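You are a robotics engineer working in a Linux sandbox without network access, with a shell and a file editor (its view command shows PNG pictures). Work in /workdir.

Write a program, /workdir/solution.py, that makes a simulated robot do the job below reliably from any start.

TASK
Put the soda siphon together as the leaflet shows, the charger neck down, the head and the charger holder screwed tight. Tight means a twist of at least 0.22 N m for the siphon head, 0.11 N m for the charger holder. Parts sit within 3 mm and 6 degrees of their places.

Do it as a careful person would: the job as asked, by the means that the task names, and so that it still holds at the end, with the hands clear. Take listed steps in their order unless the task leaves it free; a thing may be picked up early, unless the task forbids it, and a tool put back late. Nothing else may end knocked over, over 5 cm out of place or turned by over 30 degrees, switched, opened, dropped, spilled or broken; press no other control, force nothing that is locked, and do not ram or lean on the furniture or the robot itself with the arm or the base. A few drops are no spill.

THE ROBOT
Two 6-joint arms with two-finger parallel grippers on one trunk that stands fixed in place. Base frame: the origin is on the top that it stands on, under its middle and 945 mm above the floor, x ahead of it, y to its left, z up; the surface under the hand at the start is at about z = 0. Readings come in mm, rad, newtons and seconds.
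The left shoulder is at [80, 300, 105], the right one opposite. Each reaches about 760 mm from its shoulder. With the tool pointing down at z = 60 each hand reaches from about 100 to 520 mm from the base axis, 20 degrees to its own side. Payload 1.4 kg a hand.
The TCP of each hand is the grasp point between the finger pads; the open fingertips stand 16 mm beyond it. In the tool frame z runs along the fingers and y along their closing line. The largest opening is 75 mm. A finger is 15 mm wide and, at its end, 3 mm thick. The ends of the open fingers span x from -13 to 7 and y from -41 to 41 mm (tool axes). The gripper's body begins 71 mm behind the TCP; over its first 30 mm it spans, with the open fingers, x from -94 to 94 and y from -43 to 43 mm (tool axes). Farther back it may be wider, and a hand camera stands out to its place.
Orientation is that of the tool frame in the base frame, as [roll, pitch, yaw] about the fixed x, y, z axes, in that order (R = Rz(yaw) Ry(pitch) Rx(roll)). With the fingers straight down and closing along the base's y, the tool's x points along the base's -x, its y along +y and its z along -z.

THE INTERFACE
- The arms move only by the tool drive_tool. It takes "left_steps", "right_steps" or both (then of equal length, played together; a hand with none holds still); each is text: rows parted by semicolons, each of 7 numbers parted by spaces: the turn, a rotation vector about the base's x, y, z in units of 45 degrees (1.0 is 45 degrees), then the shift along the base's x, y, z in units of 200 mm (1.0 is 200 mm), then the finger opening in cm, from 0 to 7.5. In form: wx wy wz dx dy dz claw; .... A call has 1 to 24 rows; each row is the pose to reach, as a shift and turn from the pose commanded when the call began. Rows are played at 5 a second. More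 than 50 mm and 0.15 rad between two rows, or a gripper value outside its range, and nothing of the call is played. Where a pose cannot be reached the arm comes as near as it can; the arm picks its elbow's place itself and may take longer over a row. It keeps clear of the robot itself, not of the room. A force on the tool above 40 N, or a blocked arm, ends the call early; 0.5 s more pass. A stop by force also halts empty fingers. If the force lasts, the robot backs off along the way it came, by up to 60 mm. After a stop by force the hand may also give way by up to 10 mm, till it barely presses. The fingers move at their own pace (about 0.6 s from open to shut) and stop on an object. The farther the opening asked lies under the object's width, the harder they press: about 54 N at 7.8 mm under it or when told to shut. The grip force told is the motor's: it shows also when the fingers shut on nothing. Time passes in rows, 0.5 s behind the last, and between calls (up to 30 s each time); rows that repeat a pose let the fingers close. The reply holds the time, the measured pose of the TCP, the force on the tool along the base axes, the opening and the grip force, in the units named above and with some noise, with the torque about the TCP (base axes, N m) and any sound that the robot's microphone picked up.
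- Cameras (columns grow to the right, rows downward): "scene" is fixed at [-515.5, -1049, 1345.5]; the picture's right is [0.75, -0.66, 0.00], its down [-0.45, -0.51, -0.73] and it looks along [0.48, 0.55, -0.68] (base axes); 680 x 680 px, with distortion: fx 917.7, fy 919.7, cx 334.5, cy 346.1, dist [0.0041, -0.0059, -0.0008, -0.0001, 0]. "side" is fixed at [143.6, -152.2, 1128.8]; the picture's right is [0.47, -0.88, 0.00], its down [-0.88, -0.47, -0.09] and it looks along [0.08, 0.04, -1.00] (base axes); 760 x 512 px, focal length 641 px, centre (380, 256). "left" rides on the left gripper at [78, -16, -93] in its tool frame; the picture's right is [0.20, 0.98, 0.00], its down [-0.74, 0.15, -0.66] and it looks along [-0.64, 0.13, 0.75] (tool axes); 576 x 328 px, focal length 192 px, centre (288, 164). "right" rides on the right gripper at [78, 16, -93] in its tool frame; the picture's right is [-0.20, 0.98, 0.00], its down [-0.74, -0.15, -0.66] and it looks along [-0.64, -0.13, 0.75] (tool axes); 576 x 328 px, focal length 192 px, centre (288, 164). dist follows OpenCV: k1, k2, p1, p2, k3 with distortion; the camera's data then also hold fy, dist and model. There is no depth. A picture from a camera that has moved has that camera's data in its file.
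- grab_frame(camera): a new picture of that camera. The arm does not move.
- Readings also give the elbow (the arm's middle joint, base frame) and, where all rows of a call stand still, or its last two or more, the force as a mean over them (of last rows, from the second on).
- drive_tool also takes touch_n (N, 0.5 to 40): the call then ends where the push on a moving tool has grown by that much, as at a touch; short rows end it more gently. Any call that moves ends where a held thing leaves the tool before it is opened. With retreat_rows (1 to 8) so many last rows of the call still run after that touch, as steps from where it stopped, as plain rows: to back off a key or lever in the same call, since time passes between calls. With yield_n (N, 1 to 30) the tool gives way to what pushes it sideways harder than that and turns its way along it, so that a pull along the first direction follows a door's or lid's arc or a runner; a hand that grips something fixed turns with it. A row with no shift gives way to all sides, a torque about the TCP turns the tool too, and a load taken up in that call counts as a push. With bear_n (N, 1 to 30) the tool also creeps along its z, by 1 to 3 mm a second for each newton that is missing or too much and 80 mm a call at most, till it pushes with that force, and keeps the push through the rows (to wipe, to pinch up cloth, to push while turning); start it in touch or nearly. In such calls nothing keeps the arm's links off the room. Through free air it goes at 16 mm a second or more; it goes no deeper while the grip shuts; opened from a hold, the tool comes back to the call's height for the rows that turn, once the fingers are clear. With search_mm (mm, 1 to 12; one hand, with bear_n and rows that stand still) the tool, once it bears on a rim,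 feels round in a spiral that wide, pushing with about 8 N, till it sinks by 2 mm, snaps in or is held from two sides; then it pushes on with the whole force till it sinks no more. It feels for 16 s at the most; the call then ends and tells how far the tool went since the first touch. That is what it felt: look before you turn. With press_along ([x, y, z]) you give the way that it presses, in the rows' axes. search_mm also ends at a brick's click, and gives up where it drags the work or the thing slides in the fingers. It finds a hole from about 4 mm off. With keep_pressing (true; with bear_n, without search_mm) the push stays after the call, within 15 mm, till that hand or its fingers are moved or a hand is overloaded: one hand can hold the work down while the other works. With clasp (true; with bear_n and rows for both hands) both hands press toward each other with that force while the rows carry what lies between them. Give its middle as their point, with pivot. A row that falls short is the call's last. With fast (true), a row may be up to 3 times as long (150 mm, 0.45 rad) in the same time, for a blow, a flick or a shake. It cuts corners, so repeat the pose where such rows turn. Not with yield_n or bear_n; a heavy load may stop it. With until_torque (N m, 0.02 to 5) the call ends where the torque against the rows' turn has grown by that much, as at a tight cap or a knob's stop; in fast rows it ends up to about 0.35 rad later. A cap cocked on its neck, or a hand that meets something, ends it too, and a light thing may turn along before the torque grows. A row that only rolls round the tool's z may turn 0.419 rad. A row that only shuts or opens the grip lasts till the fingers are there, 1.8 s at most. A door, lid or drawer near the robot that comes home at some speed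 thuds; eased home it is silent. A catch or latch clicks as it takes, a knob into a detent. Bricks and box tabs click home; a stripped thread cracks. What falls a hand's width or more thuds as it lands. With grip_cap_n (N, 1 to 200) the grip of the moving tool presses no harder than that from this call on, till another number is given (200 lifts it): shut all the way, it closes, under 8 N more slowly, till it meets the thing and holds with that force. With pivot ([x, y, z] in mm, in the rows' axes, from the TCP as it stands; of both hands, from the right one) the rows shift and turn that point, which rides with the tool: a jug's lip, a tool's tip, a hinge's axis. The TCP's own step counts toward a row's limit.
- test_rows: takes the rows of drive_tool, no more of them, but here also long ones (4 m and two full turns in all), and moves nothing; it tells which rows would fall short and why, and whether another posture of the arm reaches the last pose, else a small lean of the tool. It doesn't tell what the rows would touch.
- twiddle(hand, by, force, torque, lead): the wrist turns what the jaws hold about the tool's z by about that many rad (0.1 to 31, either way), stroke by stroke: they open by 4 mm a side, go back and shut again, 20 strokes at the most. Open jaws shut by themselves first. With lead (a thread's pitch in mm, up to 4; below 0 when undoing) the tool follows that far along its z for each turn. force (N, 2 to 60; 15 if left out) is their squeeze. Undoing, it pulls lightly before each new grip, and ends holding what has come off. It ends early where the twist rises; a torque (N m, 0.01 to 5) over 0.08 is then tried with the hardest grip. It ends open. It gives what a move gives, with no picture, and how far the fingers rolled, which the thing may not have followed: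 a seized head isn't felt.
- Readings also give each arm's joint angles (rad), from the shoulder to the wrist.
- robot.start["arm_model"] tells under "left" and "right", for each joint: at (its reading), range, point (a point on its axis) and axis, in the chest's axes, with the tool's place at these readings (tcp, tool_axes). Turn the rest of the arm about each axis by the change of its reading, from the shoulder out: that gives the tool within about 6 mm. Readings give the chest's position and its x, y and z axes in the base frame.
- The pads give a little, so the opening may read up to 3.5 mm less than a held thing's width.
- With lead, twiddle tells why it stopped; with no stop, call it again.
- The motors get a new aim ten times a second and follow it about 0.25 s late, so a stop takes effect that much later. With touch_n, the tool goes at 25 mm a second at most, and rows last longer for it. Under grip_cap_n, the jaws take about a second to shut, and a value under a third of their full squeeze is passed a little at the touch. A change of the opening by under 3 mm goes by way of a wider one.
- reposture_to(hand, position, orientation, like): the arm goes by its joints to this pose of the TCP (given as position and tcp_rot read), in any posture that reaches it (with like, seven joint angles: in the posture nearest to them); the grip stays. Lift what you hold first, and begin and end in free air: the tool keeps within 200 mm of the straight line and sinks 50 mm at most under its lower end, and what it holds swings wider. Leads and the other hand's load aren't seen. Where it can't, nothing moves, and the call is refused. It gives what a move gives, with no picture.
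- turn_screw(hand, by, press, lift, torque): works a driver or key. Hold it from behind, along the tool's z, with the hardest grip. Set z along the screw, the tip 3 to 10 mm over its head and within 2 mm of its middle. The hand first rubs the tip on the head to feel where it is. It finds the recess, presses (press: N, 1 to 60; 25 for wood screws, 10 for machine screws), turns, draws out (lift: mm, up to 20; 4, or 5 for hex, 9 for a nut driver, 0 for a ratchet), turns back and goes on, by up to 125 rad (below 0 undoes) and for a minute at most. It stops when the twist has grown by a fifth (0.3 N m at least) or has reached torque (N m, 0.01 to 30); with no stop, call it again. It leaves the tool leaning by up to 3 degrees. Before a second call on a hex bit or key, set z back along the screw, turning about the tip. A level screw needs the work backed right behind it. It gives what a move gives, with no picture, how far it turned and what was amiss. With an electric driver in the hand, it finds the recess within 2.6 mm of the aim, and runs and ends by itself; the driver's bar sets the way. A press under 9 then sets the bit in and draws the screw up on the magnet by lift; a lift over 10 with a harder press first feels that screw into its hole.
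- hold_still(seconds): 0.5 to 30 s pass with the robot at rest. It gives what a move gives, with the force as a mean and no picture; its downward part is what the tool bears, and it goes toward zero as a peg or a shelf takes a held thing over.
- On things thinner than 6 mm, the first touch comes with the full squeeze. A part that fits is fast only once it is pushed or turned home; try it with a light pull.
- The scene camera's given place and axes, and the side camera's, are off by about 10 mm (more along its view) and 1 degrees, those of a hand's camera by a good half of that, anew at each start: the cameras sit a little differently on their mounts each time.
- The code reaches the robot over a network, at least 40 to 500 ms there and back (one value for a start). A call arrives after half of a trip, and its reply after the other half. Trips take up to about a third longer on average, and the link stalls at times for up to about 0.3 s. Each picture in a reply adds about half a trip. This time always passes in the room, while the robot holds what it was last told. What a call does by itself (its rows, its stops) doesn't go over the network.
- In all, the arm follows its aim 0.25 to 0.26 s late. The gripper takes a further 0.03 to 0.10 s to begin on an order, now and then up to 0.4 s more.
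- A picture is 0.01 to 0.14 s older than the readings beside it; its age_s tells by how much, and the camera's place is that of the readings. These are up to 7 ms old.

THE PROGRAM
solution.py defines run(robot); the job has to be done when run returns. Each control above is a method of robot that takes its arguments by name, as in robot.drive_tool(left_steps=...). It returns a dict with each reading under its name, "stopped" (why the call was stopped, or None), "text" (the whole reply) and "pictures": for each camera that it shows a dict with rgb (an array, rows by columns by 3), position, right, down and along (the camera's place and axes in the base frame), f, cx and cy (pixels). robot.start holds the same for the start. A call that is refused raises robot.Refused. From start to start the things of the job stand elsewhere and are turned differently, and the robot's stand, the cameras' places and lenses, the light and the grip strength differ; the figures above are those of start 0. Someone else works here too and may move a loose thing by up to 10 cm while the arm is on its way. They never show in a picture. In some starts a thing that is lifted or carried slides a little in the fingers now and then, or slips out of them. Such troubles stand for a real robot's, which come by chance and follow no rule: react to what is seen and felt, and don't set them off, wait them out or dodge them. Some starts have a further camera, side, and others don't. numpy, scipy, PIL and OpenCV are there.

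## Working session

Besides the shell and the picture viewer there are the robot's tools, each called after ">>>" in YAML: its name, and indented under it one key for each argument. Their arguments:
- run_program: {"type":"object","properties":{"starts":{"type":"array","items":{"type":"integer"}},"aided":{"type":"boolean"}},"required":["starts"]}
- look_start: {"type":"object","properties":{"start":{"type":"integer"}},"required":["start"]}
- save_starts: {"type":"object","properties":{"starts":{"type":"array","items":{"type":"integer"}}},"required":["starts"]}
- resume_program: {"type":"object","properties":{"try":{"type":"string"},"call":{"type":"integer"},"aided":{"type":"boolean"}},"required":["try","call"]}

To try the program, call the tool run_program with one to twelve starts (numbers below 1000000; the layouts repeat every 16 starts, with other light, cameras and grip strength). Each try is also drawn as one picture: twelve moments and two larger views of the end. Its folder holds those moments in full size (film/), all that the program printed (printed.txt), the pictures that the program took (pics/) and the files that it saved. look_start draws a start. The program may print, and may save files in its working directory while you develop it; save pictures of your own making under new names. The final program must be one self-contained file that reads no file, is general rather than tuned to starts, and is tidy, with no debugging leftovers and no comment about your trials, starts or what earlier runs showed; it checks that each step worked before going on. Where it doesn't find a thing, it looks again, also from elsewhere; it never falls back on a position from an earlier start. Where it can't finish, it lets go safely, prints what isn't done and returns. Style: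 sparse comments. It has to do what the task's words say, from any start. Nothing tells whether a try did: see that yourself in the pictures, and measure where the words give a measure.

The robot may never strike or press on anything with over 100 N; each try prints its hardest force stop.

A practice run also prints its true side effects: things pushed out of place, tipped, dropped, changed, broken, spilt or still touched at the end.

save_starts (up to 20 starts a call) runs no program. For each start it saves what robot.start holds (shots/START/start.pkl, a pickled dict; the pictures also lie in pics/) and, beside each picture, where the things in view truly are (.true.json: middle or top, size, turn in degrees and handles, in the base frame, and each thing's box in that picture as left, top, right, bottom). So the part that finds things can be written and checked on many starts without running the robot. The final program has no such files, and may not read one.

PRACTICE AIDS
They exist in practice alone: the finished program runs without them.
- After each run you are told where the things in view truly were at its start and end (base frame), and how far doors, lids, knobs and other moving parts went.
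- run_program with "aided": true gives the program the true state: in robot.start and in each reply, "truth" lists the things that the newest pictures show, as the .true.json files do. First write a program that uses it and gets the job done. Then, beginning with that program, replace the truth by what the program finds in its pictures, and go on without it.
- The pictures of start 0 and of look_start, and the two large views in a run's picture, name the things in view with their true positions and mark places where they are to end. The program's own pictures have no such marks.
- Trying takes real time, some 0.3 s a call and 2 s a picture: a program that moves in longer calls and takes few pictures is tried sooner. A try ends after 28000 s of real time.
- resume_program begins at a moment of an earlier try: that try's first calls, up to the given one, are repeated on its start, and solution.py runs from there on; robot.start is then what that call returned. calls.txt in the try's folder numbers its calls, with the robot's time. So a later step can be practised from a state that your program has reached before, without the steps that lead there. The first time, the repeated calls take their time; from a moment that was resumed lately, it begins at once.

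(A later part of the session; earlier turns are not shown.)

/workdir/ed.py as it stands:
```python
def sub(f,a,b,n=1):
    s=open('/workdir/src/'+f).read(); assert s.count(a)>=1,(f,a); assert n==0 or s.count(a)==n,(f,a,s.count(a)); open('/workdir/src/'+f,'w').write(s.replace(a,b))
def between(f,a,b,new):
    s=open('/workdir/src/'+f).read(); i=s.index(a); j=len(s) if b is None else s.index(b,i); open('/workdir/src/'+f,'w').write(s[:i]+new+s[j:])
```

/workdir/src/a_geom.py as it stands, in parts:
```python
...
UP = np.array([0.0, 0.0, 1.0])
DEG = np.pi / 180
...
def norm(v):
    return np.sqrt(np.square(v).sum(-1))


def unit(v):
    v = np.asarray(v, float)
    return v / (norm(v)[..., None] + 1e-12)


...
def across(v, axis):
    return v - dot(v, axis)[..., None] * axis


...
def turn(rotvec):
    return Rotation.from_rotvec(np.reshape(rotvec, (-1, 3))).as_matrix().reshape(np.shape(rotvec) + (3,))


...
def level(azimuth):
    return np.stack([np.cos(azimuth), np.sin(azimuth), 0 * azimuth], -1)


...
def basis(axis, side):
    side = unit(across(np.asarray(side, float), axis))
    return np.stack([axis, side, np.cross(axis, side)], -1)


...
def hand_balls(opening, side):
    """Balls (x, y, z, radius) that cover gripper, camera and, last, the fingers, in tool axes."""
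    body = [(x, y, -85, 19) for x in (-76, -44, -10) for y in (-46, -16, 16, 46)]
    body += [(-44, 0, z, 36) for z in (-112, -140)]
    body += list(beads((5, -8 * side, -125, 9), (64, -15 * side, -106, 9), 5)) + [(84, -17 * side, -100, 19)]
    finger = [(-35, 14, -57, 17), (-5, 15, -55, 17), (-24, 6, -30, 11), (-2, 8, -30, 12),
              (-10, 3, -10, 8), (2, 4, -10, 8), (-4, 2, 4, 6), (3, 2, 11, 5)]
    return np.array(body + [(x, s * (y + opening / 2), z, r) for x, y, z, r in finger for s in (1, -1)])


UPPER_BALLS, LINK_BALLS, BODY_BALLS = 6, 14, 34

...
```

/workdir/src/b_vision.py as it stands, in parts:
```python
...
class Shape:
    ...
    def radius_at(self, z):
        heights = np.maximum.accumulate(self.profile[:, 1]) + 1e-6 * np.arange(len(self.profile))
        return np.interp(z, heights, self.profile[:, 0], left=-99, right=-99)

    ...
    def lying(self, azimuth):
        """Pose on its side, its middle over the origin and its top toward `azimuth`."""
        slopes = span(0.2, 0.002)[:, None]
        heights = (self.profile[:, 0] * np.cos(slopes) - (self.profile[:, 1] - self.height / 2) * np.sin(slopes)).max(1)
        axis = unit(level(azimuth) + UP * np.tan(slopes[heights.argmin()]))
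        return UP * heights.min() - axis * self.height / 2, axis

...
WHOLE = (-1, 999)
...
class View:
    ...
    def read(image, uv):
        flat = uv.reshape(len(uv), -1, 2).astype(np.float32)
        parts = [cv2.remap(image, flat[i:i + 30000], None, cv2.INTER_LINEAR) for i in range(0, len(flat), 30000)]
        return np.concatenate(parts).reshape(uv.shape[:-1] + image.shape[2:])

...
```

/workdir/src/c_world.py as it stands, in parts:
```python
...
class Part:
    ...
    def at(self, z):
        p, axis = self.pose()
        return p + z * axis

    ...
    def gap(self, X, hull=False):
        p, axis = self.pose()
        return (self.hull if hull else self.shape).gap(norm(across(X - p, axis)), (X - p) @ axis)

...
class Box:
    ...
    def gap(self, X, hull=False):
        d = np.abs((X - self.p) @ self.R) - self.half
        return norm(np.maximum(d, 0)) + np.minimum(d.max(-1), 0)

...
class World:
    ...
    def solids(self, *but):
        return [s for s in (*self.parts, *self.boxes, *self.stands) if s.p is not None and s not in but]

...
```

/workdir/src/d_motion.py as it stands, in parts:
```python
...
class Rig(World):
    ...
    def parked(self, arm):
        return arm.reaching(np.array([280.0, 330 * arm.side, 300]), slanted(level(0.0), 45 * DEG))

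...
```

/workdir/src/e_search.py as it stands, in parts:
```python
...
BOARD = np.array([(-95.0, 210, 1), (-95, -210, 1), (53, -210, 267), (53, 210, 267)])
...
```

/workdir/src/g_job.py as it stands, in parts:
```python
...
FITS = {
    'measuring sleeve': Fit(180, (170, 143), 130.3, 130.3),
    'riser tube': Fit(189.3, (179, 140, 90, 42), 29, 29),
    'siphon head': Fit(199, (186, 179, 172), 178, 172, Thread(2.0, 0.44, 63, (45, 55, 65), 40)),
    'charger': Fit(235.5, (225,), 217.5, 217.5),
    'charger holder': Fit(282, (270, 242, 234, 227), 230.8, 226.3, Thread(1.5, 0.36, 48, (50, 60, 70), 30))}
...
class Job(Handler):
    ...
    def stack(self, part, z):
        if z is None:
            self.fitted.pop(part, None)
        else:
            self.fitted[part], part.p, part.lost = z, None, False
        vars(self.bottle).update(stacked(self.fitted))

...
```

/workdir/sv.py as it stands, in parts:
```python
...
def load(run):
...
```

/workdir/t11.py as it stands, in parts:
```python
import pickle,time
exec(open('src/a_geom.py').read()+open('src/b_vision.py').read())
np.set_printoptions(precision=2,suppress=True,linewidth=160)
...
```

```bash
cd /workdir && python3 - <<'E'
exec(open('/workdir/ed.py').read())
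sub('a_geom.py','body = [(x, y, -85, 19) for x in (-76, -44, -10) for y in (-46, -16, 16, 46)]','body = [(x, y, -84, 19) for x in (-80, -45, -10) for y in (-32, 0, 32)]')
sub('a_geom.py','= 6, 14, 34','= 6, 14, 31')
E
cat > mc.py <<'E'
# how often can a dropped part be taken?  mc.py N [code]
import pickle,glob,sys,json,time
exec(''.join(open(f).read() for f in sorted(glob.glob('/workdir/src/[a-z]_*.py'))))
np.set_printoptions(precision=1,suppress=True,linewidth=220)
NM={'siphon bottle':'bottle','measuring sleeve':'sleeve','riser tube':'riser','gas charger':'charger','siphon head':'head','charger holder':'holder'}
def world(N):
    st=pickle.load(open(f'/workdir/shots/{N}/start.pkl','rb')); T={}
    for f in glob.glob(f'/workdir/shots/{N}/pics/000_*.true.json'):
        for t in json.load(open(f))['things']: T[NM.get(t['name'],t['name'])]=t
    class R: start=st
    w=Job(R)
    for k in NM.values(): getattr(w,k).p=np.r_[T[k]['centre'][:2],round(T[k]['foot_top_z'][0])].astype(float)
    w.riser.shown,w.charger.shown=(47,999),(17,999)
    w.block.p=np.array(T['parts block']['centre'],float); w.block.R=turn(UP*T['parts block']['yaw']*DEG)
    x,y=T['leaflet']['centre'][:2]; yaw=(T['leaflet']['yaw']+90)*DEG; board=BOARD@turn(yaw*UP).T+[x,y,0]
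    w.leaflet.R=turn(yaw*UP)@basis(unit(BOARD[3]-BOARD[0]),[0,-1,0]); w.leaflet.p=board.mean(0)+40*w.leaflet.R[:,2]
    for a in w.arms: a.read=w.parked(a)
    return w
def cases(n,seed=0):
    rng=np.random.default_rng(seed)
    for i in range(n):
        N=[2,3,4,6,7,8,9,10,14,15][i//5%10]; w=world(N); k=i%5; part=w.parts[1+k]
        for p in w.parts[1:1+k]: w.stack(p,FITS[p.name].home); w.to_do.pop(0)
        t=rng.uniform(0,1); m=across(part.p*(1-t)+w.bottle.p*t+rng.normal(size=3)*55,UP); az=rng.uniform(0,2*np.pi); d=level(rng.uniform(0,2*np.pi)); part.shown=WHOLE
        foot,part.axis=part.shape.lying(az)
        for s in range(300):
            part.p=foot+m+d*s*2; zs=np.linspace(2,part.shape.height-2,12); X=part.p+zs[:,None]*part.axis
            G=[(o.gap(X)-part.shape.radius_at(zs)).min() for o in w.solids(part)]
            if min(G)>0: break
        o=w.solids(part)[np.argmin(G)]; yield i,N,w,part,getattr(o,'name','block' if o is w.block else 'leaflet'),min(G)
if __name__=='__main__':
    C=Counter()
    for i,N,w,part,near,g in cases(int(sys.argv[1])):
        takes=w.takes(part); best=max(t.merit for t in takes.values()); C[part.name,'ok' if best>.3 else 'tight' if best>0 else 'no']+=1
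        if best<=0: print(i,N,part.name,part.at(part.shape.height/2),part.axis,near,'%.0f'%g,'bottle %.0f'%norm((part.at(part.shape.height/2)-w.bottle.p)[:2]))
    print(sorted(C.items()))
E
OMP_NUM_THREADS=1 python3 mc.py 200
```

```text
0 2 measuring sleeve [272.2  83.   13.7] [ 0.4 -0.9  0.1] block 1 bottle 124
1 2 riser tube [278.7  -1.9   9.3] [ 0.4 -0.9  0.1] block 3 bottle 53
3 2 charger [283.4  52.9   9. ] [-0.5 -0.9  0. ] bottle 19 bottle 100
7 3 siphon head [295.2 -99.2  22.6] [ 0.1  1.  -0.1] bottle 0 bottle 79
8 3 charger [349.8 128.8   9. ] [ 0.7 -0.7  0. ] block 25 bottle 159
11 4 riser tube [496.8 189.    9.3] [-0.7 -0.7  0.1] block 1 bottle 316
13 4 charger [395.4  26.4   9. ] [-0.9  0.5  0. ] leaflet 0 bottle 154
14 4 charger holder [329.3 -17.1  16.7] [ 0.9 -0.4  0. ] bottle 1 bottle 87
15 6 measuring sleeve [345.2 -72.3  13.7] [0.6 0.8 0.1] bottle 0 bottle 53
16 6 riser tube [255.4 -94.7   9.3] [ 0.3 -0.9  0.1] bottle 16 bottle 70
18 6 charger [249.9 -21.3   9. ] [ 0. -1.  0.] bottle 0 bottle 56
19 6 charger holder [248.7  27.4  16.7] [-0.6  0.8  0. ] bottle 0 bottle 88
20 7 measuring sleeve [407.  -75.9  13.7] [ 0.8 -0.6  0.1] bottle 1 bottle 57
22 7 siphon head [309.1 -52.9  22.6] [ 1.  -0.3 -0.1] bottle 0 bottle 73
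23 7 charger [255.8  72.5   9. ] [-0.8  0.6  0. ] block 128 bottle 206
26 8 riser tube [420.9 -27.7   9.3] [-1.   0.1  0.1] bottle 1 bottle 137
28 8 charger [355.6 156.1   9. ] [ 0.7 -0.7  0. ] block 36 bottle 207
29 8 charger holder [340.6 -14.9  16.7] [ 0.6 -0.8  0. ] bottle 1 bottle 61
31 9 riser tube [466.6 272.4   9.3] [-1.  -0.1  0.1] block 0 bottle 293
32 9 siphon head [290.6 -35.7  22.6] [ 1.  -0.1 -0.1] bottle 0 bottle 62
34 9 charger holder [360.7 -23.3  16.7] [0.9 0.4 0. ] bottle 1 bottle 62
38 10 charger [169.   36.3   9. ] [0.3 0.9 0. ] block 31 bottle 95
40 14 measuring sleeve [478.3 162.9  13.7] [0.9 0.4 0.1] bottle 1 bottle 60
42 14 siphon head [390.9 269.4  22.6] [ 0.3 -0.9 -0.1] bottle 1 bottle 80
43 14 charger [362.9 360.7   9. ] [-1.  -0.3  0. ] block 0 bottle 173
48 15 charger [273.6  74.    9. ] [0.7 0.7 0. ] block 1 bottle 82
49 15 charger holder [175.7 -48.6  16.7] [1.  0.3 0. ] bottle 0 bottle 75
53 2 charger [174.7 -71.9   9. ] [0.5 0.9 0. ] bottle 0 bottle 73
56 3 riser tube [379.3 197.    9.3] [-0.8 -0.6  0.1] block 1 bottle 234
58 3 charger [267.9  48.5   9. ] [ 0.8 -0.6  0. ] bottle 1 bottle 73
61 4 riser tube [311.9  80.    9.3] [-0.2 -1.   0.1] bottle 0 bottle 106
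63 4 charger [472.6 128.2   9. ] [-1.   0.2  0. ] block 2 bottle 263
64 4 charger holder [209.1 -46.7  16.7] [ 0.9 -0.5  0. ] bottle 0 bottle 57
66 6 riser tube [320.5   2.6   9.3] [ 1.  -0.1  0.1] bottle 1 bottle 48
67 6 siphon head [363.7 -45.4  22.6] [-0.2 -1.  -0.1] bottle 1 bottle 62
68 6 charger [160.9  52.3   9. ] [ 0.8 -0.6  0. ] block 1 bottle 170
70 7 measuring sleeve [355.2 -34.5  13.7] [-0.7 -0.7  0.1] bottle 1 bottle 72
72 7 siphon head [ 431.8 -266.7   22.6] [ 0.3  0.9 -0.1] leaflet 4 bottle 176
74 7 charger holder [ 327.8 -157.8   16.7] [-0.7  0.7  0. ] bottle 1 bottle 60
78 8 charger [312.2 182.3   9. ] [-0.8  0.6  0. ] block 0 bottle 222
82 9 siphon head [378.5   9.9  22.6] [-0.1  1.  -0.1] bottle 1 bottle 62
83 9 charger [378.3 -21.3   9. ] [ 1.  -0.2  0. ] bottle 1 bottle 75
84 9 charger holder [401.8 -33.3  16.7] [ 0.9 -0.4  0. ] leaflet 1 bottle 101
85 10 measuring sleeve [259.6 124.4  13.7] [-0.9 -0.4  0.1] bottle 1 bottle 63
86 10 riser tube [97.4 93.6  9.3] [-0.4  0.9  0.1] block 2 bottle 167
88 10 charger [204.3  61.5   9. ] [-0.4  0.9  0. ] bottle 2 bottle 57
89 10 charger holder [258.9 -47.3  16.7] [-0.1 -1.   0. ] bottle 20 bottle 108
91 14 riser tube [376.9 329.7   9.3] [-0.9 -0.4  0.1] block 0 bottle 139
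92 14 siphon head [366.2 158.7  22.6] [ 0.9  0.5 -0.1] bottle 0 bottle 80
93 14 charger [251.6 322.6   9. ] [-0.6  0.8  0. ] block 1 bottle 218
96 15 riser tube [338.4  63.2   9.3] [-1.   0.2  0.1] block 1 bottle 128
98 15 charger [191.7 -60.9   9. ] [-0.6 -0.8  0. ] bottle 2 bottle 77
99 15 charger holder [154.8 -15.4  16.7] [0.4 0.9 0. ] bottle 0 bottle 72
101 2 riser tube [205.6 234.6   9.3] [-0.9  0.4  0.1] block 0 bottle 273
102 2 siphon head [159.7 257.   22.6] [ 0.  -1.  -0.1] block 0 bottle 303
103 2 charger [189.2 -75.7   9. ] [-0.1 -1.   0. ] bottle 0 bottle 63
105 3 measuring sleeve [ 192.  -126.3   13.7] [0.4 0.9 0.1] siphon head 49 bottle 147
107 3 siphon head [368.3 -44.5  22.6] [-0.8  0.6 -0.1] bottle 1 bottle 79
108 3 charger [226.2   1.    9. ] [-0.7  0.7  0. ] bottle 1 bottle 70
111 4 riser tube [490.1  57.1   9.3] [-1.   0.2  0.1] leaflet 1 bottle 253
112 4 siphon head [323.7   0.8  22.6] [-1.  -0.1 -0.1] bottle 0 bottle 80
115 6 measuring sleeve [241.4 -44.5  13.7] [0.3 0.9 0.1] bottle 0 bottle 61
117 6 siphon head [ 243.1 -150.    22.6] [ 0.7  0.7 -0.1] charger holder 30 bottle 123
118 6 charger [237.6  20.4   9. ] [ 0.1 -1.   0. ] bottle 20 bottle 90
123 7 charger [ 306.4 -104.7    9. ] [-0. -1.  0.] bottle 2 bottle 53
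125 8 measuring sleeve [249.1 -82.2  13.7] [ 0.8 -0.5  0.1] bottle 1 bottle 56
127 8 siphon head [ 392.1 -194.8   22.6] [ 0.5  0.8 -0.1] charger holder 16 bottle 190
128 8 charger [230.5 294.8   9. ] [-0.7  0.7  0. ] block 10 bottle 337
129 8 charger holder [355.4 -76.5  16.7] [-0.7  0.8  0. ] bottle 2 bottle 81
133 9 charger [392.8  -2.1   9. ] [-0.8  0.6  0. ] bottle 1 bottle 79
134 9 charger holder [ 340.6 -112.2   16.7] [-0.  1.  0.] bottle 52 bottle 135
135 10 measuring sleeve [200.4 119.   13.7] [ 0.8 -0.5  0.1] bottle 1 bottle 84
137 10 siphon head [145.4 -17.5  22.6] [-1.   0.1 -0.1] stand 51 bottle 140
138 10 charger [117.2  75.6   9. ] [ 0.8 -0.5  0. ] block 10 bottle 145
140 14 measuring sleeve [403.2 252.4  13.7] [-0.7 -0.7  0.1] bottle 0 bottle 59
141 14 riser tube [590.9  48.6   9.3] [ 0.8 -0.7  0.1] leaflet 1 bottle 220
142 14 siphon head [380.8 112.6  22.6] [ 0.5 -0.9 -0.1] leaflet 14 bottle 104
143 14 charger [352.  290.4   9. ] [ 0.8 -0.6  0. ] block 2 bottle 120
144 14 charger holder [557.3 -25.9  16.7] [-0.4 -0.9  0. ] leaflet 1 bottle 260
145 15 measuring sleeve [327.5  33.1  13.7] [-0.7  0.7  0.1] charger holder 10 bottle 108
146 15 riser tube [208.1  68.7   9.3] [-1.  -0.2  0.1] block 9 bottle 60
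148 15 charger [282.4  60.5   9. ] [-0.9 -0.3  0. ] bottle 2 bottle 79
149 15 charger holder [260.   54.9  16.7] [ 0.8 -0.5  0. ] bottle 1 bottle 59
152 2 siphon head [197.2 -89.1  22.6] [-0.2  1.  -0.1] bottle 1 bottle 67
153 2 charger [143.5   0.3   9. ] [0.5 0.9 0. ] bottle 48 bottle 101
155 3 measuring sleeve [289.4 -85.5  13.7] [0.9 0.5 0.1] bottle 0 bottle 66
158 3 charger [228.9  57.8   9. ] [ 0.4 -0.9  0. ] bottle 21 bottle 101
160 4 measuring sleeve [301.3  20.6  13.7] [-0.7  0.7  0.1] bottle 0 bottle 61
163 4 charger [372.   58.8   9. ] [-0.7  0.7  0. ] leaflet 23 bottle 141
164 4 charger holder [232.6 -59.9  16.7] [-0.9  0.4  0. ] bottle 1 bottle 60
167 6 siphon head [ 247.1 -188.5   22.6] [-0.9 -0.4 -0.1] charger holder 1 bottle 156
168 6 charger [253.7 -15.4   9. ] [0.8 0.7 0. ] bottle 1 bottle 55
172 7 siphon head [468.5  27.3  22.6] [-1.   0.  -0.1] leaflet 1 bottle 173
173 7 charger [402.9 -68.5   9. ] [ 0.9 -0.4  0. ] bottle 2 bottle 58
174 7 charger holder [ 357.  -200.2   16.7] [-0.6  0.8  0. ] bottle 18 bottle 94
175 8 measuring sleeve [352.5  -7.9  13.7] [-1.   0.3  0.1] bottle 0 bottle 75
177 8 siphon head [ 325.2 -257.2   22.6] [ 0.6  0.8 -0.1] charger holder 45 bottle 223
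178 8 charger [220.1  -8.8   9. ] [ 0.5 -0.9  0. ] bottle 0 bottle 70
179 8 charger holder [342.4 -31.3  16.7] [ 0.1 -1.   0. ] bottle 2 bottle 59
180 9 measuring sleeve [178.5 -27.   13.7] [-1.   0.1  0.1] siphon head 0 bottle 147
182 9 siphon head [311.6 -43.4  22.6] [-0.8  0.6 -0.1] bottle 1 bottle 65
183 9 charger [403.5  83.7   9. ] [-1.  0.  0.] bottle 35 bottle 107
185 10 measuring sleeve [252.4 143.4  13.7] [ 0.4 -0.9  0.1] bottle 1 bottle 83
188 10 charger [335.   91.4   9. ] [-1.  -0.2  0. ] bottle 0 bottle 80
189 10 charger holder [219.7  19.5  16.7] [-0.7  0.7  0. ] bottle 1 bottle 59
191 14 riser tube [431.  330.7   9.3] [-0.3 -1.   0.1] bottle 1 bottle 129
192 14 siphon head [570.3  25.1  22.6] [ 0.2 -1.  -0.1] leaflet 1 bottle 224
193 14 charger [468.8 163.6   9. ] [0.6 0.8 0. ] bottle 0 bottle 52
194 14 charger holder [258.4 240.3  16.7] [-0.7  0.7  0. ] block 40 bottle 179
195 15 measuring sleeve [474.9  93.9  13.7] [ 0.9 -0.4  0.1] charger holder 149 bottle 266
198 15 charger [265.3  49.6   9. ] [-0.3  1.   0. ] bottle 3 bottle 59
[(('charger', 'no'), 37), (('charger', 'ok'), 3), (('charger holder', 'no'), 19), (('charger holder', 'ok'), 19), (('charger holder', 'tight'), 2), (('measuring sleeve', 'no'), 18), (('measuring sleeve', 'ok'), 20), (('measuring sleeve', 'tight'), 2), (('riser tube', 'no'), 16), (('riser tube', 'ok'), 20), (('riser tube', 'tight'), 4), (('siphon head', 'no'), 21), (('siphon head', 'ok'), 18), (('siphon head', 'tight'), 1)]
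```

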